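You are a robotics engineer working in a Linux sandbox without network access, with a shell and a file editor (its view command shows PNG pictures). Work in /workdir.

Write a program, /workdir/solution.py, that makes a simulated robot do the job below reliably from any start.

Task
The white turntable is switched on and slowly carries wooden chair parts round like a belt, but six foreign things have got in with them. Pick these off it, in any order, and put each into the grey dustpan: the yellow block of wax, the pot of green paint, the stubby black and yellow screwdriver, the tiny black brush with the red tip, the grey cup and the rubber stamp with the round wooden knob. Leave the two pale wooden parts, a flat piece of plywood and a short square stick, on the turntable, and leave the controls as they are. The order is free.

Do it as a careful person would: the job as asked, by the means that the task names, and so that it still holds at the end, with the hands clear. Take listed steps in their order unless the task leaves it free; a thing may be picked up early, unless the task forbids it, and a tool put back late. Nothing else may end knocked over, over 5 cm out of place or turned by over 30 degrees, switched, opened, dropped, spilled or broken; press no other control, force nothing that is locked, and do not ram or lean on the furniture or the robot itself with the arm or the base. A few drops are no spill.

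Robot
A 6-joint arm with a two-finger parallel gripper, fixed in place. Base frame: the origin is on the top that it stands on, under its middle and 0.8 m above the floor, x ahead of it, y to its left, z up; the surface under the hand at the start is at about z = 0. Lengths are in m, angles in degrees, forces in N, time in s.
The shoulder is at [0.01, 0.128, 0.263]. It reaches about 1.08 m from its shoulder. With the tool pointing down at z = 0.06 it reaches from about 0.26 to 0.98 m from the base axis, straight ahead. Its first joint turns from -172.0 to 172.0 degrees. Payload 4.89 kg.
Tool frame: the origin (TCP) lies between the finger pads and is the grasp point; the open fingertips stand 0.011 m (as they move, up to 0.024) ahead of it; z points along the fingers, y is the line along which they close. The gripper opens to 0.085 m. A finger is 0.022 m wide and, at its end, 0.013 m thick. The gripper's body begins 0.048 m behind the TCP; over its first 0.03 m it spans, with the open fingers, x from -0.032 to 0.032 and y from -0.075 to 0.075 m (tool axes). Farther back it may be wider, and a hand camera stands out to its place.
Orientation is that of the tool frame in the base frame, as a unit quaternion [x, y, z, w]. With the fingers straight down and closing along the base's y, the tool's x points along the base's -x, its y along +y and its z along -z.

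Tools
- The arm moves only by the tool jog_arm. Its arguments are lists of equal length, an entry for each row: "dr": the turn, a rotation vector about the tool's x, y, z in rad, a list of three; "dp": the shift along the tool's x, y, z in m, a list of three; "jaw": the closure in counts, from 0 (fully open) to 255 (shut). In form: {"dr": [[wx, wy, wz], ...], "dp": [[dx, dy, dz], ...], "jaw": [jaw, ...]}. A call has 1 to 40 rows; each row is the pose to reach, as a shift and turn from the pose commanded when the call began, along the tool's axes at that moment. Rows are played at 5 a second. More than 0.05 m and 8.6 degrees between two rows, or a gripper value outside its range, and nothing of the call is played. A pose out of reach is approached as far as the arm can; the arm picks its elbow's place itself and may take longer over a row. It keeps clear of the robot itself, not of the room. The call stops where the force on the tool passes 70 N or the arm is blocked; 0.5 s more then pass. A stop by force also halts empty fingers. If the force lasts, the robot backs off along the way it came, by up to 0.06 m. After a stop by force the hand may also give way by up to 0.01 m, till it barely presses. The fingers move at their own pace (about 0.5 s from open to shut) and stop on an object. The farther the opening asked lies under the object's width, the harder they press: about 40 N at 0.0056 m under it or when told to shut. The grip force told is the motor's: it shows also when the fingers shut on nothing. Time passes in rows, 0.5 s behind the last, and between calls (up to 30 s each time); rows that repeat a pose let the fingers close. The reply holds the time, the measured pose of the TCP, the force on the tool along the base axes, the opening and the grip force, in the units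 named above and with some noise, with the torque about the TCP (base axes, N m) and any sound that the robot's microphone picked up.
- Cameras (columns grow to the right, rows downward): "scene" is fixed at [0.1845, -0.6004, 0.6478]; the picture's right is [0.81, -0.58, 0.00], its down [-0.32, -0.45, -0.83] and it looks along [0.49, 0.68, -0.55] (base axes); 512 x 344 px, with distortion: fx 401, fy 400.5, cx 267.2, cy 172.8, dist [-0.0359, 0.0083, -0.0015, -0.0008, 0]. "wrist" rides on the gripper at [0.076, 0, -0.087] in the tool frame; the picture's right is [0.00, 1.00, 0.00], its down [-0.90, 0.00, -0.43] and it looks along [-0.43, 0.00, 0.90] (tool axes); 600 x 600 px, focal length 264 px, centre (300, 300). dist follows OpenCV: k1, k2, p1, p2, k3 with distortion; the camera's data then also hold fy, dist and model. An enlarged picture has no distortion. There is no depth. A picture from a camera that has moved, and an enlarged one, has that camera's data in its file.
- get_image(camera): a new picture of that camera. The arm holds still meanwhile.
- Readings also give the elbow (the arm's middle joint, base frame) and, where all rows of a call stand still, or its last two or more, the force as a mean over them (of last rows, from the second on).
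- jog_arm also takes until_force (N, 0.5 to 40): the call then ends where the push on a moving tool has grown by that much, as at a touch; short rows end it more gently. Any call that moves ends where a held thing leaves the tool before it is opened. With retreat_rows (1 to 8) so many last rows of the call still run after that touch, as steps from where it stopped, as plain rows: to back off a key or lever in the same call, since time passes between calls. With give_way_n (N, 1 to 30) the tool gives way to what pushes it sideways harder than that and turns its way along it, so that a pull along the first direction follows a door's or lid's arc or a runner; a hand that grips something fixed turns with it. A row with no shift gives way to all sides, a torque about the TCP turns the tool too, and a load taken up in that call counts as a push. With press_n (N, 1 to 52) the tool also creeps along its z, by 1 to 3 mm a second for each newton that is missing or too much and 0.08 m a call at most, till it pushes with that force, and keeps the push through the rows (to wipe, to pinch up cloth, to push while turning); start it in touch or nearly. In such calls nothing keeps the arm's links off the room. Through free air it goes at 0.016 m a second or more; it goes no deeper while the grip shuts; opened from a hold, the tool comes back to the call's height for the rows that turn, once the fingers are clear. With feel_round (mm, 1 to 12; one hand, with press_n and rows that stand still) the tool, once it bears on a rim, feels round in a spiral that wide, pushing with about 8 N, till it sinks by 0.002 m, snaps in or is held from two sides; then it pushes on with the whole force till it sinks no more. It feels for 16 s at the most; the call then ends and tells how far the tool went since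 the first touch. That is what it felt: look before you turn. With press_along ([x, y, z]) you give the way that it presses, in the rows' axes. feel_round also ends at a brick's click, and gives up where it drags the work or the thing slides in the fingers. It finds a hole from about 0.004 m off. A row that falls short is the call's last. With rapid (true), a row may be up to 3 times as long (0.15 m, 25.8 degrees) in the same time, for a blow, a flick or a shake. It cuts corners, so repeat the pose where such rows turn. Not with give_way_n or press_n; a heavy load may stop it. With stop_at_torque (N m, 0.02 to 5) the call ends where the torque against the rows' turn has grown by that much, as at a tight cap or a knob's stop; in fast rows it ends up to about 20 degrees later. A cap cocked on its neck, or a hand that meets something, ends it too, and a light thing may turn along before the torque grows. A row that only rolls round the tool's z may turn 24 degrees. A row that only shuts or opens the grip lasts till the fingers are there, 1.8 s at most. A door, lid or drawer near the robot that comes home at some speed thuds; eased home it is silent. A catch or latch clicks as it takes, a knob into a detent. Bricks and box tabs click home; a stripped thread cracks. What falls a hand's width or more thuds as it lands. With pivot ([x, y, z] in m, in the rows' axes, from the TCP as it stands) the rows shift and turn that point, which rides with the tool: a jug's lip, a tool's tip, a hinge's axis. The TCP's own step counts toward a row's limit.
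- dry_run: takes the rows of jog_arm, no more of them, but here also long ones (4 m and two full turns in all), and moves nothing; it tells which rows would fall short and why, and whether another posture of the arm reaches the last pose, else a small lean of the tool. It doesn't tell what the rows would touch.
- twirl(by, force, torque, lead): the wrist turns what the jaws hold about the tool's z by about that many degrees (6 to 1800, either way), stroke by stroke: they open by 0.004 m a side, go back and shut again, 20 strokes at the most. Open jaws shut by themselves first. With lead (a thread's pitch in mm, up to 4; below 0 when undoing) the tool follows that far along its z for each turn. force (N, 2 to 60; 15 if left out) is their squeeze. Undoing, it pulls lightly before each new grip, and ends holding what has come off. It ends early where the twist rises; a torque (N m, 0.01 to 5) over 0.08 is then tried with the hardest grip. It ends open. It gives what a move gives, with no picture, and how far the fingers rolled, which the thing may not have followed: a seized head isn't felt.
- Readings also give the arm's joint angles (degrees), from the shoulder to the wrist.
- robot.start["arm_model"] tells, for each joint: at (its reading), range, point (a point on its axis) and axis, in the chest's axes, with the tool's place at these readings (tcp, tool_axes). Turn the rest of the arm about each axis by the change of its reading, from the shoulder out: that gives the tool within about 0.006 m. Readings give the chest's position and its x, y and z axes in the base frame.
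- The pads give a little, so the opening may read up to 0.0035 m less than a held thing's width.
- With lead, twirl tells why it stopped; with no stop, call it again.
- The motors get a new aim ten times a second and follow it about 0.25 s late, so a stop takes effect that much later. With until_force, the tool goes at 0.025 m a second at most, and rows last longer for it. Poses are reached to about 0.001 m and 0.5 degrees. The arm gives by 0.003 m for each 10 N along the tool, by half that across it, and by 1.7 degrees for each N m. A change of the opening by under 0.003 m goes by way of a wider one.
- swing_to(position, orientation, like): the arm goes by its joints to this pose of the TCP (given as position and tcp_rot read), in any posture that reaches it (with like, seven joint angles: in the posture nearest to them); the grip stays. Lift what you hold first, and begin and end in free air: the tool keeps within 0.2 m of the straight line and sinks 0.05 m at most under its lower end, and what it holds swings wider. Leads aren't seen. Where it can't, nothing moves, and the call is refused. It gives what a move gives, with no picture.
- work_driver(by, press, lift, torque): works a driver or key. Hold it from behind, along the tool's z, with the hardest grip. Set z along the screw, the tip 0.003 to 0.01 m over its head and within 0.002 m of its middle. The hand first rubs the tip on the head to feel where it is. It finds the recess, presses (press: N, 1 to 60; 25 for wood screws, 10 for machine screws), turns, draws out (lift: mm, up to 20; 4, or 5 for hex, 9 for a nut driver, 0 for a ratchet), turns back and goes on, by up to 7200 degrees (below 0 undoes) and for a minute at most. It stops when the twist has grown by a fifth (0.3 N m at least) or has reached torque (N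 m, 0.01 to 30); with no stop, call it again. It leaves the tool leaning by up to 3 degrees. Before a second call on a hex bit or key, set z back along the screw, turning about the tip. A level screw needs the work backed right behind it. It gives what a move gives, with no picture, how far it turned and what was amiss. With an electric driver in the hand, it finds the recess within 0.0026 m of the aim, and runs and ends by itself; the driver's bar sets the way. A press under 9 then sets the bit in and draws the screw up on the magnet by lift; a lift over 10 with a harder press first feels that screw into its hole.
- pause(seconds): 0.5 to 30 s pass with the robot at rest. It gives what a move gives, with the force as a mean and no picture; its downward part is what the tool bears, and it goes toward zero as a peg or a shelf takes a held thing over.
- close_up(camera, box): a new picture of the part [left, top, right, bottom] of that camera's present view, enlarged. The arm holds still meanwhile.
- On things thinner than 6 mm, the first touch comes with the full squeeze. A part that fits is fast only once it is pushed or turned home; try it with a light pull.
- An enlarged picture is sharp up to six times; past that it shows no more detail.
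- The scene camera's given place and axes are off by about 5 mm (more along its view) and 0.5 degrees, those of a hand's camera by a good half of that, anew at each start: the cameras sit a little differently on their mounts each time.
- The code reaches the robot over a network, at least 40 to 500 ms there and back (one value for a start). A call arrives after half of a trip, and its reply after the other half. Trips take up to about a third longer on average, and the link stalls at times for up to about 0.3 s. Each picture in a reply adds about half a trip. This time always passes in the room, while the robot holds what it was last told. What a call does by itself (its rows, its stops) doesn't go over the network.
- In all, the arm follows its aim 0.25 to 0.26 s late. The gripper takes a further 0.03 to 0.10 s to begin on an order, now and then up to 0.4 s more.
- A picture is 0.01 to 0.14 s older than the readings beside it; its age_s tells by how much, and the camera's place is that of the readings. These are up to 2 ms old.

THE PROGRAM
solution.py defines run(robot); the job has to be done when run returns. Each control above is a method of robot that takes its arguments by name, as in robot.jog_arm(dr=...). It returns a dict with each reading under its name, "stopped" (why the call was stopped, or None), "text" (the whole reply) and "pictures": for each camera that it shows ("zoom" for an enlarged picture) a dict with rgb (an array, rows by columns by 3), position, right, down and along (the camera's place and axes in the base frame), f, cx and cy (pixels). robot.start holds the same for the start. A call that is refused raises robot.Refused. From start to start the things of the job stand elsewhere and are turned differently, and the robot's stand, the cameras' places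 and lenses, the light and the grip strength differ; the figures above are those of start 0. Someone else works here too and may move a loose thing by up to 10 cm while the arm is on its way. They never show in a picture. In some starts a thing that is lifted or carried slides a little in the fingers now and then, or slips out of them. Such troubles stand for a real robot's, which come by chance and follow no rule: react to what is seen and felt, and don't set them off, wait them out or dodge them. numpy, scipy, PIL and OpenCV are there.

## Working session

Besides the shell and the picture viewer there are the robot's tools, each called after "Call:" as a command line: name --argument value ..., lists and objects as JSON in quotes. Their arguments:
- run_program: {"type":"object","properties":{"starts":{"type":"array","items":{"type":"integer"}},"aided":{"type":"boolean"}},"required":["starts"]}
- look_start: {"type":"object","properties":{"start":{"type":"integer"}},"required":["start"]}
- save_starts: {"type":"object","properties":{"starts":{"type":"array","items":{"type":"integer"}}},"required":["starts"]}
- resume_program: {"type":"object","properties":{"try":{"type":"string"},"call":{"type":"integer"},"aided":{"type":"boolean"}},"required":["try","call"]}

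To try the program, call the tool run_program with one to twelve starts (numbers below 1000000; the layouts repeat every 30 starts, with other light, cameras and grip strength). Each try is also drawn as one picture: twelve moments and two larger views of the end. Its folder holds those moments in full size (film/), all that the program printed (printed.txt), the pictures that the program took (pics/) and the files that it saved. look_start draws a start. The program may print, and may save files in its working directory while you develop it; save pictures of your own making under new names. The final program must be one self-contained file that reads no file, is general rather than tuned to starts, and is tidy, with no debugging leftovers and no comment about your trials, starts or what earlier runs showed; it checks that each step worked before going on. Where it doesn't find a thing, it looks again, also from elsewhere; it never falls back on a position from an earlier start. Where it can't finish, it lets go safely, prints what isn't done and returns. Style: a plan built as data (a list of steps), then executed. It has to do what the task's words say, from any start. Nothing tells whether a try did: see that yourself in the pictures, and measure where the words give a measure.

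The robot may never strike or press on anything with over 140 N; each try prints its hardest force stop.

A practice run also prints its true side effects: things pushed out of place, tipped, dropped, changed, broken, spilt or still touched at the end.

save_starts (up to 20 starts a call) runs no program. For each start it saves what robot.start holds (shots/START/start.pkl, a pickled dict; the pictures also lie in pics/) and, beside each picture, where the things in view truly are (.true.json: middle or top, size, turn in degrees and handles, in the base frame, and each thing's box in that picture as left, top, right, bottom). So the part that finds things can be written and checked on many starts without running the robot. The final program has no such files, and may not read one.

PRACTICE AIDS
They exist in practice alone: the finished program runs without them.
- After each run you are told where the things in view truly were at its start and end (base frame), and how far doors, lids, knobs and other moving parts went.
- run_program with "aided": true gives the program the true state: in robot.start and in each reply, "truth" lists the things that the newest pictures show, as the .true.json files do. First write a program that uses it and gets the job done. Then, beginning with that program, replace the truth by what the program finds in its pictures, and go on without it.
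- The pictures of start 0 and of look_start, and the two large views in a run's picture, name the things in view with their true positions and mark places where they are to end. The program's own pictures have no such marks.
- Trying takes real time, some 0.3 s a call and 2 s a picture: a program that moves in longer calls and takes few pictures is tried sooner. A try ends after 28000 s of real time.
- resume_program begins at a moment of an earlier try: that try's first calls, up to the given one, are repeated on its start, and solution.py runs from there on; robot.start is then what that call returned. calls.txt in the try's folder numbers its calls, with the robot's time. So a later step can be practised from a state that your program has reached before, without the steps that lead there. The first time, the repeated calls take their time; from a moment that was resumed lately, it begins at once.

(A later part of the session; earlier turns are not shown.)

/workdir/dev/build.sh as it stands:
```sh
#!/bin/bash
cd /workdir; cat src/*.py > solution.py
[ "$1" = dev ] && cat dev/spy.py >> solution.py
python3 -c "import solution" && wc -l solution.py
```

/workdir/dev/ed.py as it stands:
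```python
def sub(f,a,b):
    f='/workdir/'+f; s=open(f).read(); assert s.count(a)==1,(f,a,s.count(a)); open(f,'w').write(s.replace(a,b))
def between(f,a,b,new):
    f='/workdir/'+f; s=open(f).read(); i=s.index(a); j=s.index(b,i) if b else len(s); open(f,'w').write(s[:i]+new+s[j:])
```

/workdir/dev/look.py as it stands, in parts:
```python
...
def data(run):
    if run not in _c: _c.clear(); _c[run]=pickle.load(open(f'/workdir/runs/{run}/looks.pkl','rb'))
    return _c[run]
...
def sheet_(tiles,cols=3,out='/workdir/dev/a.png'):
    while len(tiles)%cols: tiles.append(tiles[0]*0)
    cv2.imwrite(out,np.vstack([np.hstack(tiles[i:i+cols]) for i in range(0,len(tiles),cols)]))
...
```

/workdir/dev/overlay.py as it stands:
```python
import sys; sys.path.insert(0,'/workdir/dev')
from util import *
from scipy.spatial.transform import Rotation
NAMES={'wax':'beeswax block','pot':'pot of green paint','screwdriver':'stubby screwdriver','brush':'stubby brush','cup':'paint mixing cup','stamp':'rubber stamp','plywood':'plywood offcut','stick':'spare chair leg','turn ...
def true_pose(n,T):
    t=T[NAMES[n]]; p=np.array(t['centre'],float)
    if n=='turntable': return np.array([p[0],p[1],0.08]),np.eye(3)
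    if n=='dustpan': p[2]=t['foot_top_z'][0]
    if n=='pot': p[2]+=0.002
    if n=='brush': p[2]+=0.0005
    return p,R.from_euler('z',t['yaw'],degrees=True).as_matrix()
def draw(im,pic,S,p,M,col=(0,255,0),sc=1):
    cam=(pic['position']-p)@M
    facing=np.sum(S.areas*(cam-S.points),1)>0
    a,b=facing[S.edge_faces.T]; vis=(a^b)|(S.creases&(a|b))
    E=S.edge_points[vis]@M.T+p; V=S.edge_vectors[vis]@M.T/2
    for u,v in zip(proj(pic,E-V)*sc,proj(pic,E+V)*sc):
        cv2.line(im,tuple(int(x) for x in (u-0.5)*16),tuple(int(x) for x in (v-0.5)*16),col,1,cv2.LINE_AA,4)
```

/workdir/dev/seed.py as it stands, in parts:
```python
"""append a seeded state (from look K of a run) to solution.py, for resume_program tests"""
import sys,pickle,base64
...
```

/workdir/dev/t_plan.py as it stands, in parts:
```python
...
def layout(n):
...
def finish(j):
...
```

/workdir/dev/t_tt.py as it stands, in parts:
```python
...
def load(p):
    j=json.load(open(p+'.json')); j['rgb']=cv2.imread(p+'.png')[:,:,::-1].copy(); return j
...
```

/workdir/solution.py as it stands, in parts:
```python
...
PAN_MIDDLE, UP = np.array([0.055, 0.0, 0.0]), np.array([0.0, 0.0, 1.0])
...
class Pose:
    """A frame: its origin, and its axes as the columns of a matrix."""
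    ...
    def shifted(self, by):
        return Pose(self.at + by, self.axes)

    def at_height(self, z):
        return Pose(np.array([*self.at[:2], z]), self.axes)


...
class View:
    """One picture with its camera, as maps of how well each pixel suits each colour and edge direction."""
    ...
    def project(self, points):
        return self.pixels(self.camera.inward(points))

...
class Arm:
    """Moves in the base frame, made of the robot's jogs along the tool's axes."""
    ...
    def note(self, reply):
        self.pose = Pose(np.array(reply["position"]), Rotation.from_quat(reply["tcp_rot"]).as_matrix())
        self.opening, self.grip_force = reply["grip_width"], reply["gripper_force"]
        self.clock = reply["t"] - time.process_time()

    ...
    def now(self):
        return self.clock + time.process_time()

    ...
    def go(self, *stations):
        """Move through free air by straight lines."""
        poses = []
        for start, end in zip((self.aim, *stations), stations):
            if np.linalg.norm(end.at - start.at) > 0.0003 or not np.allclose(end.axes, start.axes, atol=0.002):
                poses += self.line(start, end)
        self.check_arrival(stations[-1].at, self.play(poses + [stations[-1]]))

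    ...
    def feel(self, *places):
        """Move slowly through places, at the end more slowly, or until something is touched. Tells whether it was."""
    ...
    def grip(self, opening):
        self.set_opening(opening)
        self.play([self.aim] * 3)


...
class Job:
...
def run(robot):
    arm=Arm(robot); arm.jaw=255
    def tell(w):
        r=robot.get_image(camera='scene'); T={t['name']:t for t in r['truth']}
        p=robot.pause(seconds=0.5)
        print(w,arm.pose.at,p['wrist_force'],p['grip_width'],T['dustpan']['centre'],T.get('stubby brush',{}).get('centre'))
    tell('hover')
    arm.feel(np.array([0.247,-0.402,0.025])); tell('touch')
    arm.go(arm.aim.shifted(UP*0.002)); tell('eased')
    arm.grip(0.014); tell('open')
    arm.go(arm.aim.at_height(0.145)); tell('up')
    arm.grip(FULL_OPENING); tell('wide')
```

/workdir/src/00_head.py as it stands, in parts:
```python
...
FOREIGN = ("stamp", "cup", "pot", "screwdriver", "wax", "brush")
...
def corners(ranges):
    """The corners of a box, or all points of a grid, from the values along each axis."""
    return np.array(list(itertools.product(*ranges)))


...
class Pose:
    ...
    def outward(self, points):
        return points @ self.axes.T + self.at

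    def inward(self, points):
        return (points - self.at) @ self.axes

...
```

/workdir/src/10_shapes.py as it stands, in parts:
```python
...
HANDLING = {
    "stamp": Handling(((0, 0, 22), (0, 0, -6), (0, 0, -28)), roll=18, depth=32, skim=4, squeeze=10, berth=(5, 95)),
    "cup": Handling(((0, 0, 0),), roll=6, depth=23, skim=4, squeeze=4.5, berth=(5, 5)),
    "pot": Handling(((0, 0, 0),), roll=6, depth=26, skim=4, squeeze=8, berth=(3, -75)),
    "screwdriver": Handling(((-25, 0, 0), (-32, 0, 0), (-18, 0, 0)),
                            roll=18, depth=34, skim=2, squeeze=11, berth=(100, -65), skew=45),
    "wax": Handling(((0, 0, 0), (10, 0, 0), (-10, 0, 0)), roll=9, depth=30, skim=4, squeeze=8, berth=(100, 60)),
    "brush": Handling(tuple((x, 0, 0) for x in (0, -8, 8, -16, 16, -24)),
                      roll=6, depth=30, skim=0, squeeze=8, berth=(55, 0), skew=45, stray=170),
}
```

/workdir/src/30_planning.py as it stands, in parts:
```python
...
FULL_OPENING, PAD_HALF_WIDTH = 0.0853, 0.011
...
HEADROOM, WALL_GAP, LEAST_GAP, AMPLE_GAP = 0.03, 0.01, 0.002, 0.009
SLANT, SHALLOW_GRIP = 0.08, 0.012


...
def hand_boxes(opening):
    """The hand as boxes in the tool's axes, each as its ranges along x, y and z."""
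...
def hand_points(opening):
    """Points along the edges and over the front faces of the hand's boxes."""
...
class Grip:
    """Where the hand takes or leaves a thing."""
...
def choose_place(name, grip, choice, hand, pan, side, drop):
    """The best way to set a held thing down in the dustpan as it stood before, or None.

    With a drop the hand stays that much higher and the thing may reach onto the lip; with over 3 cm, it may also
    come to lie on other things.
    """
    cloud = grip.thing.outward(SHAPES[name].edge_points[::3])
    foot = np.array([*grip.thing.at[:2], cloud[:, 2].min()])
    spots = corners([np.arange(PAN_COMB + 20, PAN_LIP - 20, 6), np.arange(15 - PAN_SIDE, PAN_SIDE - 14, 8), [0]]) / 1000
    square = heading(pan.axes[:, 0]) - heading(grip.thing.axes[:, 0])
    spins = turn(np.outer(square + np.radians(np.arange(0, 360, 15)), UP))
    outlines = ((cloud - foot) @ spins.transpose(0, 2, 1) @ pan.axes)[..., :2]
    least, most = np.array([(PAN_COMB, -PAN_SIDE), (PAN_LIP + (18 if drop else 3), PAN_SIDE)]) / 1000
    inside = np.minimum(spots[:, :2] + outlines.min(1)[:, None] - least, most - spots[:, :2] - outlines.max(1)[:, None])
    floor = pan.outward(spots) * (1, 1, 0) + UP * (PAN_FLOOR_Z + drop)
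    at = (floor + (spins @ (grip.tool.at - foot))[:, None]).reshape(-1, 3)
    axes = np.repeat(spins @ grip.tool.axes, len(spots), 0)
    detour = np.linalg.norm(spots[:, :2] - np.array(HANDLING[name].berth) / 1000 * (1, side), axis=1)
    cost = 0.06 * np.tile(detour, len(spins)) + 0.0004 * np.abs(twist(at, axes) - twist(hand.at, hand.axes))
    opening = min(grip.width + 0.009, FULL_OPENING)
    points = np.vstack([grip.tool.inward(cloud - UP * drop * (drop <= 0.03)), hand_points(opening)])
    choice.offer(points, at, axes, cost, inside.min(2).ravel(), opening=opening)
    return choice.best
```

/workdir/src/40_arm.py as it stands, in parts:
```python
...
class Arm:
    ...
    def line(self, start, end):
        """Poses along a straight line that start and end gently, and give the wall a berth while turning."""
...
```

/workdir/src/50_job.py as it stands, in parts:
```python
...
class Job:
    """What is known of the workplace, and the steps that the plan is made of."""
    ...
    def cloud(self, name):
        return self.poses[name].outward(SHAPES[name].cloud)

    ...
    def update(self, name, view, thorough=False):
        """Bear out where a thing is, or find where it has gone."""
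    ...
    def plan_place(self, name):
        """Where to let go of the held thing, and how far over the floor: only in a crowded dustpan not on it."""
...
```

Call:
resume_program --try "025_start253" --call 95 --aided true

```text
start 253: the program ran to its end; ended at 310 s after 17 calls; force stops 0; side effects: none; picture: runs/027_start253/film.png
truly, at the start (base frame, m): beeswax block middle [0.488, -0.514, 0.091], turned 163.0 degrees; dustpan middle [0.342, -0.352, 0.041], turned -95.0 degrees; pot of green paint middle [0.508, -0.602, 0.103], turned 163.0 degrees; stubby screwdriver middle [0.593, -0.629, 0.096], turned 163.0 degrees; stubby brush middle [0.651, -0.586, 0.082], turned -142.0 degrees; paint mixing cup middle [0.64, -0.48, 0.103], turned 163.0 degrees; rubber stamp middle [0.554, -0.453, 0.119], turned 163.0 degrees
truly, at the end (base frame, m): beeswax block middle [0.381, -0.432, 0.024], turned 99.0 degrees; dustpan middle [0.334, -0.349, 0.041], turned -96.0 degrees; pot of green paint middle [0.263, -0.348, 0.036], turned 171.0 degrees; stubby screwdriver middle [0.258, -0.439, 0.03], turned -177.0 degrees; stubby brush middle [0.236, -0.402, 0.015], turned -141.0 degrees; paint mixing cup middle [0.347, -0.362, 0.035], turned -172.0 degrees; rubber stamp middle [0.413, -0.369, 0.052], turned 117.0 degrees; lid of the green paint middle [0.263, -0.348, 0.057], turned 171.0 degrees; plywood offcut middle [0.562, -0.537, 0.085], turned 163.0 degrees; turntable plate middle [0.574, -0.541, 0.072], turned to -17.1 degrees (shut 0.0, open 90.0); spare chair leg middle [0.593, -0.564, 0.085], turned 164.0 degrees; teach arm fore link middle [0.504, -0.117, 0.09], turned to 0.0 degrees (shut 0.0, open 100.0); teach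 arm hand middle [0.499, -0.101, 0.038], turned to 0.0 degrees (shut 0.0, open 110.0); teach arm upper link middle [0.513, -0.092, 0.127], turned to -0.0 degrees (shut 0.0, open 60.0); grey signal wire middle [0.572, -0.113, 0.064]; yellow signal wire middle [0.569, -0.108, 0.068]
truly, parts that move: turntable plate turns from 0 (shut) to 90 (open) degrees: -17.1 at the start, -17.1 to -17.1 on the way, -17.1 at the end; teach arm fore link turns from 0 (shut) to 100 (open) degrees: 0 at the start, 0 to 0 on the way, 0 at the end; teach arm hand turns from 0 (shut) to 110 (open) degrees: 0 at the start, 0 to 0 on the way, 0 at the end; teach arm upper link turns from 0 (shut) to 60 (open) degrees: -0 at the start, -0 to -0 on the way, -0 at the end
hover [ 0.2476 -0.4019  0.1456] [-0.1, 0.3, 0.4] 0.0042 [0.342, -0.352, 0.041] [0.244, -0.405, 0.124]
touch [ 0.2455 -0.4019  0.037 ] [-0.9, -0.5, 0.1] 0.0042 [0.341, -0.352, 0.041] [0.242, -0.405, 0.015]
eased [ 0.2447 -0.4021  0.04  ] [0.1, 0.3, -0.5] 0.0042 [0.341, -0.352, 0.041] [0.241, -0.405, 0.018]
open [ 0.2447 -0.4021  0.04  ] [0.1, -0.2, 0.4] 0.0138 [0.334, -0.349, 0.041] [0.236, -0.402, 0.015]
up [ 0.2452 -0.4015  0.1451] [-0.1, -0.2, 0.5] 0.0138 [0.334, -0.349, 0.041] [0.236, -0.402, 0.015]
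wide [ 0.2453 -0.4015  0.1451] [-0.4, 1.3, -0.1] 0.0852 [0.334, -0.349, 0.041] [0.236, -0.402, 0.015]
```

```bash
cd /workdir && python3 - <<'E'
s=open('solution.py').read()
s=s[:s.rindex("    tell('hover')")]+'''    def snap(n):
        p=robot.get_image(camera='wrist')['pictures']['wrist']; cv2.imwrite(n+'_w.png',p['rgb'][:,:,::-1])
        v=View(robot.get_image(camera='scene')['pictures']['scene'],np.zeros(3)); u,w=v.project(arm.pose.at).astype(int)
        p=robot.close_up(camera='scene',box=[int(u-45),int(w-60),int(u+45),int(w+30)])['pictures']['zoom']; cv2.imwrite(n+'_s.png',p['rgb'][:,:,::-1])
    arm.feel(np.array([0.247,-0.402,0.025])); tell('touch')
    arm.go(arm.aim.shifted(UP*0.002)); tell('eased'); snap('a')
    arm.grip(0.008); tell('open8')
    arm.grip(0.014); tell('open14'); snap('b')
    arm.grip(0.020); tell('open20')
    arm.grip(0.026); tell('open26')
    arm.grip(0.032); tell('open32')
    arm.go(arm.aim.at_height(0.145))
'''
open('solution.py','w').write(s)
E
```

```text
(no output)
```

Call:
resume_program --try "025_start253" --call 95 --aided true

```text
start 253: the program ran to its end; ended at 322 s after 28 calls; force stops 0; side effects: none; picture: runs/028_start253/film.png
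truly, at the start (base frame, m): beeswax block middle [0.488, -0.514, 0.091], turned 163.0 degrees; dustpan middle [0.342, -0.352, 0.041], turned -95.0 degrees; pot of green paint middle [0.508, -0.602, 0.103], turned 163.0 degrees; stubby screwdriver middle [0.593, -0.629, 0.096], turned 163.0 degrees; stubby brush middle [0.651, -0.586, 0.082], turned -142.0 degrees; paint mixing cup middle [0.64, -0.48, 0.103], turned 163.0 degrees; rubber stamp middle [0.554, -0.453, 0.119], turned 163.0 degrees
truly, at the end (base frame, m): beeswax block middle [0.38, -0.432, 0.024], turned 99.0 degrees; dustpan middle [0.333, -0.348, 0.041], turned -96.0 degrees; pot of green paint middle [0.262, -0.348, 0.036], turned 170.0 degrees; stubby screwdriver middle [0.261, -0.442, 0.03], turned -176.0 degrees; stubby brush middle [0.238, -0.405, 0.015], turned -139.0 degrees; paint mixing cup middle [0.346, -0.362, 0.035], turned -172.0 degrees; rubber stamp middle [0.412, -0.369, 0.052], turned 117.0 degrees; lid of the green paint middle [0.262, -0.347, 0.057], turned 170.0 degrees; plywood offcut middle [0.562, -0.537, 0.085], turned 163.0 degrees; turntable plate middle [0.574, -0.541, 0.072], turned to -17.1 degrees (shut 0.0, open 90.0); teach arm fore link middle [0.504, -0.117, 0.09], turned to 0.0 degrees (shut 0.0, open 100.0); spare chair leg middle [0.593, -0.564, 0.085], turned 164.0 degrees; teach arm hand middle [0.499, -0.101, 0.038], turned to 0.0 degrees (shut 0.0, open 110.0); teach arm upper link middle [0.513, -0.092, 0.127], turned to -0.0 degrees (shut 0.0, open 60.0); grey signal wire middle [0.572, -0.113, 0.064]; yellow signal wire middle [0.569, -0.108, 0.068]
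truly, parts that move: turntable plate turns from 0 (shut) to 90 (open) degrees: -17.1 at the start, -17.1 to -17.1 on the way, -17.1 at the end; teach arm fore link turns from 0 (shut) to 100 (open) degrees: 0 at the start, 0 to 0 on the way, 0 at the end; teach arm hand turns from 0 (shut) to 110 (open) degrees: 0 at the start, 0 to 0 on the way, 0 at the end; teach arm upper link turns from 0 (shut) to 60 (open) degrees: -0 at the start, -0 to -0 on the way, -0 at the end
touch [ 0.2456 -0.4022  0.0371] [-0.1, -0.1, 0.1] 0.0042 [0.341, -0.352, 0.041] [0.242, -0.405, 0.015]
eased [ 0.2454 -0.4018  0.0396] [0.9, -0.3, -0.3] 0.0042 [0.341, -0.352, 0.041] [0.242, -0.405, 0.018]
open8 [ 0.245  -0.4018  0.0396] [-0.9, 0.3, -0.7] 0.0076 [0.334, -0.349, 0.041] [0.239, -0.405, 0.015]
open14 [ 0.245  -0.4019  0.0396] [-0.8, 0.5, -0.2] 0.0143 [0.334, -0.349, 0.041] [0.239, -0.405, 0.015]
open20 [ 0.245  -0.4019  0.0395] [0.3, -1.6, -0.9] 0.0201 [0.334, -0.349, 0.041] [0.239, -0.405, 0.015]
open26 [ 0.2451 -0.4019  0.0396] [1.2, -0.1, 0.4] 0.026 [0.334, -0.349, 0.041] [0.239, -0.405, 0.015]
open32 [ 0.2451 -0.4019  0.0397] [-1.0, 0.4, 0.5] 0.0319 [0.333, -0.348, 0.041] [0.238, -0.405, 0.015]
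```

```bash
cd /workdir && python3 - <<'E'
import cv2,numpy as np
ims=[cv2.resize(cv2.imread(f'runs/028_start253/{n}.png'),(700,700)) for n in ('a_w','a_s','b_w','b_s')]
cv2.imwrite('dev/a.png',np.vstack([np.hstack(ims[:2]),np.hstack(ims[2:])]))
E
```

```text
(no output)
```

View /workdir/dev/a.png

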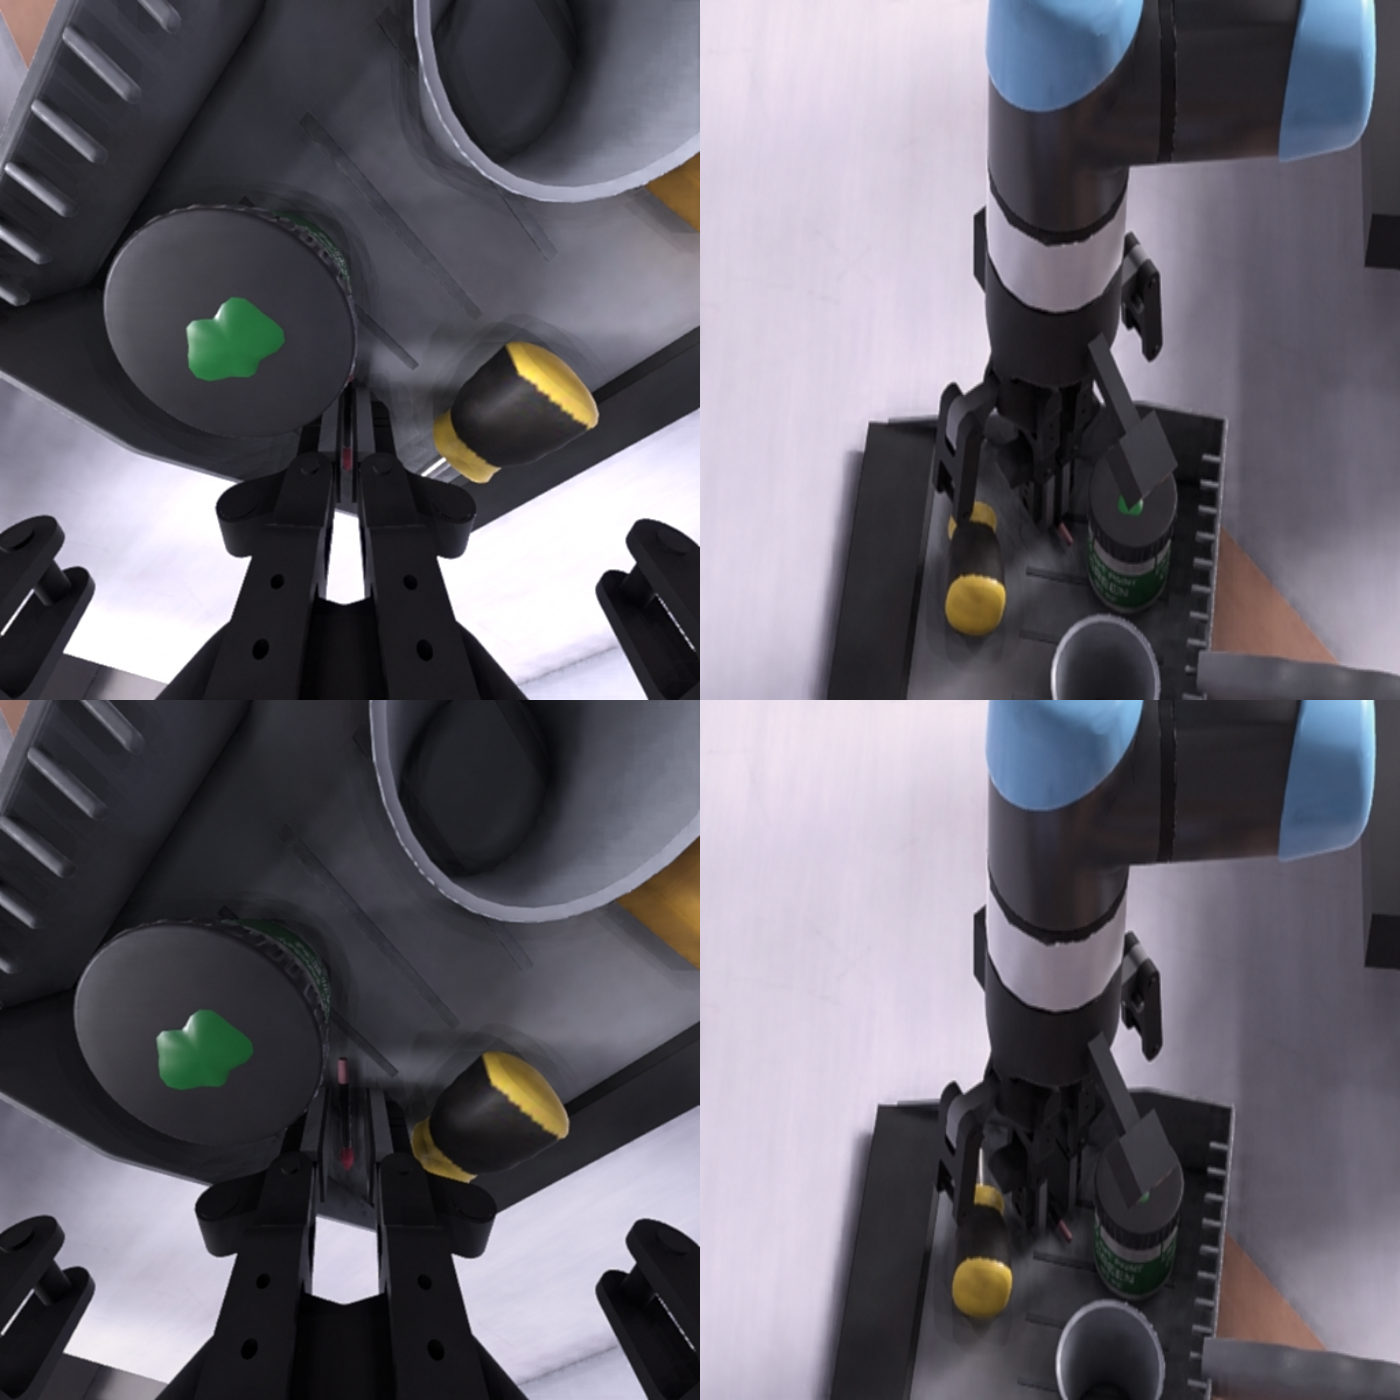

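```bash
cd /workdir && cat src/*.py > solution.py && cat >> solution.py <<'E'

def run(robot):
    arm=Arm(robot); arm.jaw=255
    def pan():
        r=robot.get_image(camera='scene'); T={t['name']:t for t in r['truth']}
        return np.array(T['dustpan']['centre'])
    arm.feel(np.array([0.247,-0.402,0.025])); p0=pan(); home=arm.aim
    def rows(jaws,dz=0):
        n=len(jaws); r=robot.jog_arm(dp=[[0,0,-dz*(k+1)/n] for k in range(n)],dr=[[0,0,0]]*n,jaw=jaws); arm.note(r); arm.aim=Pose(arm.pose.at,arm.aim.axes); arm.jaw=jaws[-1]
        return r
    for name,jaws,dz in [('ramp10',[245,235,225,214,214],0),('ramp4',list(range(251,214,-4))+[214],0),('one',[214],0),('moving',[214]*3,0.002),('two-step',[244,244,244,214,214],0),('base',[214]*3,0),('wide',[190]*3,0)]:
        p=pan(); arm.go(home.shifted(p-p0)); arm.grip(0); w=arm.opening; arm.go(arm.aim.shifted(UP*0.002)); a=pan(); t=arm.now()
        r=rows(jaws,dz); print(name,'held',w,'now',r['grip_width'],'took %.1f'%(r['t']-t),'pan moved',((pan()-a)*1000).round(), 'while gripping',((a-p)*1000).round())
    print(r['text'])
    arm.go(arm.aim.at_height(0.145))
E
```

```text
(no output)
```

Call:
resume_program --try "025_start253" --call 95 --aided true

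```text
start 253: the program ran to its end; ended at 356 s after 52 calls; force stops 0; side effects: none; picture: runs/029_start253/film.png
truly, at the start (base frame, m): beeswax block middle [0.488, -0.514, 0.091], turned 163.0 degrees; dustpan middle [0.342, -0.352, 0.041], turned -95.0 degrees; pot of green paint middle [0.508, -0.602, 0.103], turned 163.0 degrees; stubby screwdriver middle [0.593, -0.629, 0.096], turned 163.0 degrees; stubby brush middle [0.651, -0.586, 0.082], turned -142.0 degrees; paint mixing cup middle [0.64, -0.48, 0.103], turned 163.0 degrees; rubber stamp middle [0.554, -0.453, 0.119], turned 163.0 degrees
truly, at the end (base frame, m): beeswax block middle [0.357, -0.426, 0.024], turned 98.0 degrees; dustpan middle [0.306, -0.34, 0.041], turned -98.0 degrees; pot of green paint middle [0.24, -0.339, 0.036], turned 168.0 degrees; stubby screwdriver middle [0.228, -0.428, 0.03], turned -178.0 degrees; stubby brush middle [0.209, -0.393, 0.015], turned -141.0 degrees; paint mixing cup middle [0.323, -0.355, 0.035], turned -174.0 degrees; rubber stamp middle [0.389, -0.364, 0.052], turned 115.0 degrees; lid of the green paint middle [0.24, -0.339, 0.057], turned 168.0 degrees; plywood offcut middle [0.562, -0.537, 0.085], turned 163.0 degrees; turntable plate middle [0.574, -0.541, 0.072], turned to -17.1 degrees (shut 0.0, open 90.0); teach arm fore link middle [0.504, -0.117, 0.09], turned to 0.0 degrees (shut 0.0, open 100.0); teach arm hand middle [0.499, -0.101, 0.038], turned to 0.0 degrees (shut 0.0, open 110.0); spare chair leg middle [0.593, -0.564, 0.085], turned 164.0 degrees; teach arm upper link middle [0.513, -0.092, 0.127], turned to -0.0 degrees (shut 0.0, open 60.0)
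truly, parts that move: turntable plate turns from 0 (shut) to 90 (open) degrees: -17.1 at the start, -17.1 to -17.1 on the way, -17.1 at the end; teach arm fore link turns from 0 (shut) to 100 (open) degrees: 0 at the start, 0 to 0 on the way, 0 at the end; teach arm hand turns from 0 (shut) to 110 (open) degrees: 0 at the start, 0 to 0 on the way, 0 at the end; teach arm upper link turns from 0 (shut) to 60 (open) degrees: -0 at the start, -0 to -0 on the way, -0 at the end
ramp10 held 0.0042 now 0.0136 took 3.0 pan moved [-6.  3.  0.] while gripping [0. 0. 0.]
ramp4 held 0.0043 now 0.0131 took 4.2 pan moved [-2.  1.  0.] while gripping [-2.  0.  0.]
one held 0.0042 now 0.0139 took 2.0 pan moved [-4.  2.  0.] while gripping [-2.  0.  0.]
moving held 0.0045 now 0.0141 took 2.6 pan moved [-3.  2.  0.] while gripping [-2.  0.  0.]
two-step held 0.0043 now 0.0139 took 2.8 pan moved [-3.  1.  0.] while gripping [-1.  0.  0.]
base held 0.0044 now 0.0138 took 2.4 pan moved [-2.  1.  0.] while gripping [-3.  1.  0.]
wide held 0.0046 now 0.022 took 2.4 pan moved [-3.  1.  0.] while gripping [-2.  0.  0.]
t: 352.3
position: [0.2164, -0.3907, 0.0386]
tcp_rot: [0.941, 0.337, 0.0, 0.001]
wrist_force: [0.6, 0.4, -0.8]
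mean force: [0.17, -0.15, -0.07]
moment: [0.02, -0.03, 0.0]
grip_width: 0.022
gripper_force: 0.2
joint angles: [-86.7, 23.9, 0.0, 137.3, 161.3, 90.1, 53.9]
elbow: [0.0753, -0.1725, 0.6506]
joints allow a turn about the tool's z of: [120.0, -220.0]
chest position: [0.0, -0.0001, 0.2631]
chest axes: [[1.0, 0.0, 0.0], [0.0, 1.0, 0.0], [0.0, 0.0, 1.0]]
```

```bash
cd /workdir && python3 -c "
import json;T=json.load(open('shots/0/pics/000_scene.true.json'))['things'];print([t for t in T if t['name']=='dustpan'])"; cat > dev/t_place.py <<'E'
import sys,os; sys.path.insert(0,'/workdir/dev')
from look import *
import look
W={'stamp':0.034,'cup':0.060,'pot':0.052,'screwdriver':0.034,'wax':0.045,'brush':0.0}
class A: pass
for run in sorted(glob.glob('/workdir/runs/02[45]_*')):
    run=os.path.basename(run); out=[]; done=set()
    for k,d in enumerate(data(run)):
        n=d['held']
        if not n or n in done or n not in sys.argv[1:]: continue
        done.add(n)
        j=Job.__new__(Job); j.poses={m:Pose(*p) for m,p in d['after'].items()}; j.arm=A(); j.arm.wall=Pose(*d['wall']); j.arm.aim=tool=Pose(*d['tool'])
        for extra in (0,0.005,0.010):
            j.grip=Grip(tool,0,0,(W[n] or 0.005)+extra,tool*Pose(*d['in_hand']))
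            p,drop=j.plan_place(n); out.append(f"{n[:2]} {(j.poses['dustpan'].inward(p.tool.at)[:2]*1000).round().astype(int)} g{p.gap*1000:.0f} d{drop*1000:.0f} |")
    print(run,*out)
E
python3 dev/t_place.py brush
```

```text
[{'name': 'dustpan', 'centre': [0.545, -0.069, 0.041], 'size': [0.343, 0.245, 0.064], 'yaw': -60.0, 'tilt': 0, 'foot_top_z': [0.009, 0.073], 'handles': [[0.486, 0.034, 0.058]], 'box': [193, 202, 349, 325]}]
024_start2 br [ 43 -88] g8 d0 | br [ 43 -72] g6 d0 | br [ 43 -72] g6 d0 |
024_start200 br [ 67 -88] g5 d0 | br [ 61 -56] g4 d0 | br [ 67 -88] g3 d0 |
024_start206 br [61 88] g4 d0 | br [61 64] g2 d0 | br [61 64] g2 d0 |
024_start208 br [80 -4] g7 d0 | br [80 -4] g5 d0 | br [85 -2] g4 d0 |
024_start226 br [67 88] g9 d0 | br [67 88] g8 d0 | br [67 88] g5 d0 |
024_start247 br [67 88] g5 d0 | br [67 88] g5 d0 | br [67 88] g3 d0 |
024_start248 br [61 88] g6 d0 | br [61 80] g4 d0 | br [61 80] g4 d0 |
025_start203 br [61 88] g6 d0 | br [55 56] g2 d0 | br [55 40] g2 d15 |
025_start204 br [73  8] g6 d0 | br [73  8] g5 d0 | br [73  8] g5 d0 |
025_start217 br [79 88] g9 d0 | br [79 88] g6 d0 | br [73 80] g5 d0 |
025_start231 br [67 -8] g2 d0 | br [67 80] g3 d0 | br [61 88] g2 d0 |
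025_start232 br [ 68 -76] g4 d0 | br [ 63 -58] g2 d0 | br [ 68 -84] g3 d0 |
025_start236 br [67 88] g8 d0 | br [67 80] g7 d0 | br [67 80] g4 d0 |
025_start253 br [73  8] g2 d0 | br [73  8] g2 d0 | br [ 61 -80] g3 d0 |
025_start256 br [67 88] g5 d0 | br [67 88] g6 d0 | br [67 88] g4 d0 |
```

```bash
cd /workdir && cat dev/t_plan.py; cat dev/t_berth.py
```

```text
from look import *
import json,collections
def layout(n):
    T={}
    for f in glob.glob(f'/workdir/shots/{n}/pics/*.true.json'):
        j=json.load(open(f)); j=j if isinstance(j,list) else j.get('things',j)
        for t in j: T[t['name']]=t
    P={k:Pose(*true_pose(k,T)) for k in NAMES if NAMES[k] in T and k!='turntable'}
    hubs=np.array([(0.859,-0.047,.08),(0.823,-0.012,.08),(0.894,-0.083,.08),(0.574,-0.541,.08)])
    hub=hubs[np.abs(np.linalg.norm((hubs[:,None]-np.array([P[k].at for k in ('wax','pot','screwdriver','cup','stamp')]))[...,:2],axis=2)-0.093).sum(1).argmin()]
    a=np.radians(-90 if hub[0]<0.6 else -45); R_=turn(UP*(a+np.pi/4))
    P['turntable']=Pose(hub,np.eye(3))
    P.setdefault('plywood',Pose(hub+R_@[-0.011,-0.006,0.005],R_@turn(UP*np.radians(-152))))
    P.setdefault('stick',Pose(hub+R_@[0.03,-0.004,0.005],R_@turn(UP*np.radians(-152))))
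    P.setdefault('brush',Pose(hub+R_@[0.079,0.041,0.0025],R_@turn(UP*np.radians(-152))))
    j=Job.__new__(Job); j.poses=P; j.seen=set(P); j.lost=set(); j.tries=dict.fromkeys(FOREIGN,0); j.spin=0; j.held=None
    j.arm=Arm.__new__(Arm); j.arm.wall=Pose(hub+level(np.array(a))*0.183,turn(UP*a)); j.arm.aim=j.lookout(hub)
    return j
def desc(g): return f'{g.gap*1000:.0f}'+(lambda l:'' if not l.any() else f'<{l[0]},{l[1]}>')(np.degrees(lean_and_yaw(g.tool.axes)[0]).round().astype(int))
def tumble(j,n,rng,where):
    S=SHAPES[n]
    for _ in range(2000):
        axes=turn(UP*rng.uniform(0,6.3))@S.rests[rng.integers(len(S.rests))]
        pan=j.poses['dustpan']
        if where=='pan': at=pan.outward(np.array([rng.uniform(-0.03,0.11),rng.uniform(-0.1,0.1),0]))
        elif where=='plate': at=j.hub+level(rng.uniform(0,6.3,1))[0]*0.125*rng.uniform()**.5
        else: at=j.hub+(pan.outward(np.array([0.05,0,0]))-j.hub)*rng.uniform(0.3,0.8)+rng.normal(size=3)*0.06
        j.settle(n,Pose(at,axes)); c=j.cloud(n)
        if where=='board':
            j.poses[n]=j.poses[n].shifted(UP*(BOARD_Z-c[:,2].min())); c=j.cloud(n)
            if j.over_pan(c).any() or j.over_plate(c,-0.012).any() or j.over_plate(c[c[:,2]>0.06]).any(): continue
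            if Room(at,j.obstacles(0.013,(n,'turntable'))).gap(c[::5])>0.001: return True
            continue
        if where=='pan' and j.over_plate(at): continue
        if Room(at,j.obstacles(0.013,(n,'turntable') if where=='plate' else (n,))).gap(c[::5])>0.001: return True
def finish(j):
    out=[]
    for st,n in j.plan_moves()[::3]:
        g=j.plan_grip(n)
        if not g: out.append(f'{n}:NOGRIP'); continue
        old=j.poses.pop(n); j.in_hand=g.tool.inverse()*g.thing; j.grip=g; j.arm.aim=g.tool
        try: p,d=j.plan_place(n)
        except Trouble: out.append(f'{n}:NOPLACE'); j.poses[n]=old; continue
        j.settle(n,p.tool*j.in_hand); j.arm.aim=p.tool
        out.append(f"{n[:2]} {desc(g)}/{p.gap*1000:.0f}{' DROP%d'%(d*1000) if d else ''}")
    return out
if __name__=='__main__':
    mode=sys.argv[1]; rng=np.random.default_rng(int(sys.argv[2]))
    if mode=='plain':
        for n in range(int(sys.argv[2]),30,2): print(n,*finish(layout(n)),sep=' | ',flush=True)
    if mode=='pan':
        for k in range(20):
            n=rng.integers(30); j=layout(n); name=FOREIGN[k%4]; tumble(j,name,rng,'pan')
            print(n,name,*[o for o in finish(j) if 'DROP' in o or 'NO' in o],sep=' | ',flush=True)
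    if mode in('board','plate'):
        for i,name in enumerate(FOREIGN):
            res=[]
            for k in range(25):
                j=layout(rng.integers(30))
                for o in FOREIGN[:i]: del j.poses[o]
                if tumble(j,name,rng,mode):
                    g=j.plan_grip(name)
                    if not g:
                        for o in FOREIGN[i+1:]: del j.poses[o]
                        g=j.plan_grip(name)
                    res.append(g.gap*1000 if g else 0)
            print(mode,name,np.sort(res).round().astype(int),flush=True)
import t_plan as T, look as L, sys, time, numpy as np
B={'now':dict(stamp=(10,-88),cup=(10,0),pot=(6,80),screwdriver=(92,60),wax=(92,-50),brush=(55,20)),
   'b':dict(stamp=(5,-95),cup=(5,-5),pot=(3,75),screwdriver=(100,-60),wax=(100,60),brush=(55,0)),
   'c':dict(stamp=(5,-95),cup=(5,-5),pot=(3,75),screwdriver=(100,65),wax=(100,-60),brush=(55,0)),
   'd':dict(stamp=(5,-95),cup=(5,-10),pot=(90,-80),screwdriver=(0,75),wax=(100,65),brush=(80,0)),
   }
for key in sys.argv[1].split(','):
  for mirror in (1,-1):
    L.MIRROR=mirror; L.DETOUR=0.06
    for n,b in B[key].items(): L.HANDLING[n].berth=b
    res=[]; t=time.time()
    for n in range(30):
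        j=T.layout(n); L.hub=j.hub; res.append(T.finish(j))
    bad=[(n,o) for n,r in enumerate(res) for o in r if 'DROP' in o or 'NO' in o or int(o.split('/')[1])<8]
    print(key,mirror,'%.0fs'%(time.time()-t),len(bad),*[f'{n}:{o[:2]}{o.split("/")[-1]}' for n,o in bad],flush=True)
```

```bash
cd /workdir && python3 - <<'E'
import sys; sys.path.insert(0,'dev')
from ed import *
sub('src/30_planning.py','''    opening = min(grip.width + 0.009, FULL_OPENING)
    points = np.vstack([grip.tool.inward(cloud - UP * drop * (drop <= 0.03)), hand_points(opening)])
''','''    opening = min(grip.width + 0.009, FULL_OPENING)
    swept = hand_points(min(opening + OVERSHOOT, FULL_OPENING))
    points = np.vstack([grip.tool.inward(cloud - UP * drop * (drop <= 0.03)), swept])
''')
sub('src/30_planning.py','SLANT, SHALLOW_GRIP = 0.08, 0.012','SLANT, SHALLOW_GRIP = 0.08, 0.012\nOVERSHOOT = 0.008  # fingers that let go may spring this much wider than they are told')
E
cat > dev/t_berth.py <<'E'
import t_plan as T, look as L, sys, time, numpy as np
B={'now':dict(stamp=(5,95),cup=(5,5),pot=(3,-75),screwdriver=(100,-65),wax=(100,60),brush=(55,0)),
   'b':dict(stamp=(5,95),cup=(5,5),pot=(3,-75),screwdriver=(100,-68),wax=(100,80),brush=(90,10)),
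   'c':dict(stamp=(5,95),cup=(5,5),pot=(3,-75),screwdriver=(80,-95),wax=(100,75),brush=(90,-10)),
   'd':dict(stamp=(5,95),cup=(5,5),pot=(3,-75),screwdriver=(80,-95),wax=(90,60),brush=(90,-25)),
   }
for key in sys.argv[1].split(','):
    for n,b in B[key].items(): L.HANDLING[n].berth=b
    res=[]; t=time.time()
    for n in range(30):
        j=T.layout(n); res.append(T.finish(j))
    bad=[(n,o) for n,r in enumerate(res) for o in r if 'DROP' in o or 'NO' in o or int(o.split('/')[1])<8]
    print(key,'%.0fs'%(time.time()-t),len(bad),*[f'{n}:{o[:2]}{o.split("/")[-1]}' for n,o in bad],flush=True)
E
cd dev; (OMP_NUM_THREADS=1 python3 t_berth.py now,c & OMP_NUM_THREADS=1 python3 t_berth.py b,d; wait)
```

```text
b 296s 29 1:br3 3:br4 4:br6 5:br3 6:wa7 6:br3 7:wa7 7:br4 9:br3 10:br2 11:br6 12:wa4 12:br6 13:br3 14:br4 15:wa7 15:br3 16:br6 17:br6 20:br5 21:br5 23:br6 24:br3 25:wa7 25:br2 26:br4 27:br3 28:br3 29:br7
now 304s 31 1:br3 2:br7 3:br4 4:br6 5:br3 6:wa7 6:br3 7:wa7 7:br4 9:br3 10:br2 11:br6 12:wa4 12:br6 13:br3 14:br4 15:wa7 15:br3 16:br6 17:br6 19:wa7 19:br4 20:br5 21:br5 23:br6 24:br3 25:wa7 25:br5 26:br4 27:br3 28:br3
d 234s 13 0:br7 5:br7 7:br3 9:br7 12:wa7 13:br4 DROP15 14:br7 15:br3 16:br4 DROP15 17:br6 20:br5 21:br7 24:br7
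c 230s 13 0:br7 5:br7 7:br3 9:br7 12:wa7 13:br3 DROP15 14:br7 15:br3 16:br4 DROP15 17:br6 20:br5 21:br7 24:br7
```

```bash
cd /workdir && python3 - <<'E'
import sys; sys.path.insert(0,'dev')
from ed import *
sub('src/10_shapes.py','berth=(100, -65)','berth=(80, -95)')
sub('src/10_shapes.py','berth=(100, 60)','berth=(100, 75)')
sub('src/10_shapes.py','berth=(55, 0)','berth=(90, -10)')
E
cat > dev/t_draw.py <<'E'
from t_plan import *
tiles=[]
for n in map(int,sys.argv[1:]):
    j=layout(n); r=finish(j); pan=j.poses['dustpan']; im=np.full((400,400,3),255,np.uint8)
    px=lambda p:(pan.inward(p)[:,:2]*1000+[130,200]).astype(np.int32)
    cv2.rectangle(im,(130-43,200-119),(130+127,200+119),(0,0,0)); cv2.line(im,(130+171,81),(130+171,319),(0,0,0))
    for m in FOREIGN+('turntable',): cv2.polylines(im,[cv2.convexHull(px(j.cloud(m)))],True,(200,0,0))
    for b in hand_boxes(0.022)[[0,1,2,3,5,6,7,8]]: cv2.polylines(im,[cv2.convexHull(px(j.arm.aim.outward(corners(b))))],True,(0,0,255))
    cv2.putText(im,f'{n} '+' '.join(o[:2]+o.split('/')[-1] for o in r),(4,14),0,0.5,(0,0,0)); tiles.append(im)
sheet_(tiles,4)
E
cd dev; python3 t_draw.py 0 1 2 7 13 15 16 20
```

```text
(no output)
```

View /workdir/dev/a.png

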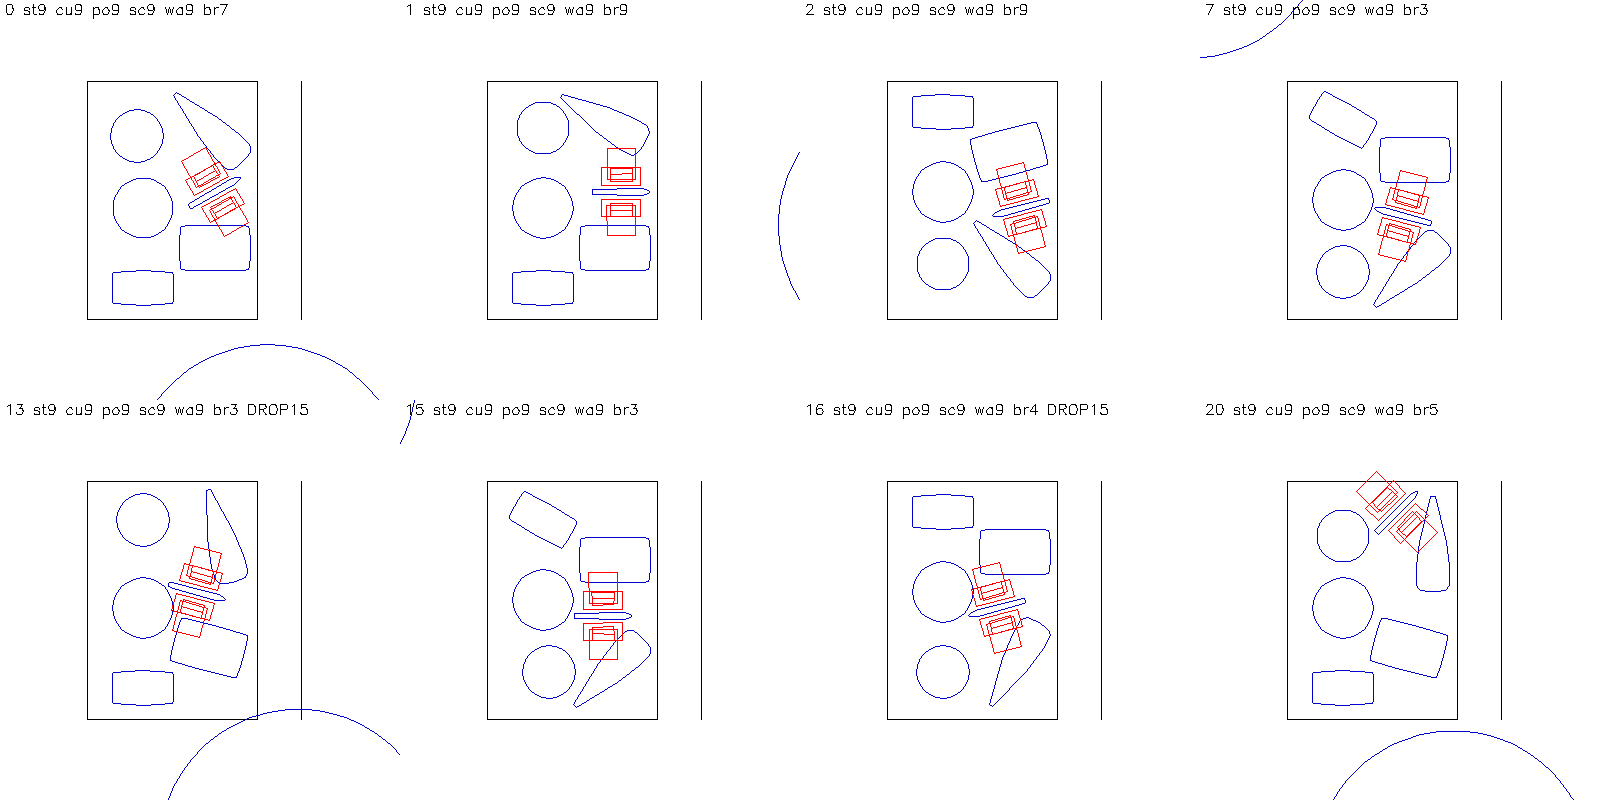

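```bash
cd /workdir && dev/build.sh dev && cat > dev/ends.py <<'E'
import sys,os; sys.path.insert(0,'/workdir/dev')
from look import *
for run in sorted(glob.glob(f'/workdir/runs/{sys.argv[1]}_*')):
    run=os.path.basename(run); D=data(run); T={}; moves=[]; last=None
    for k,d in enumerate(D):
        T.update(d['truth']); t=d['truth'].get('dustpan')
        if t:
            c=np.array(t['centre'])
            if last is not None and np.linalg.norm(c-last)>0.0015: moves.append(f'{k}:{np.linalg.norm(c-last)*1000:.0f}')
            last=c
    pan=Pose(*true_pose('dustpan',T))
    print(run,'pan moves',moves,*[f"{n[:2]}{(pan.inward(np.array(T[NAMES[n]]['centre']))*1000).round().astype(int)}" for n in FOREIGN])
E
```

```text
1304 solution.py
```

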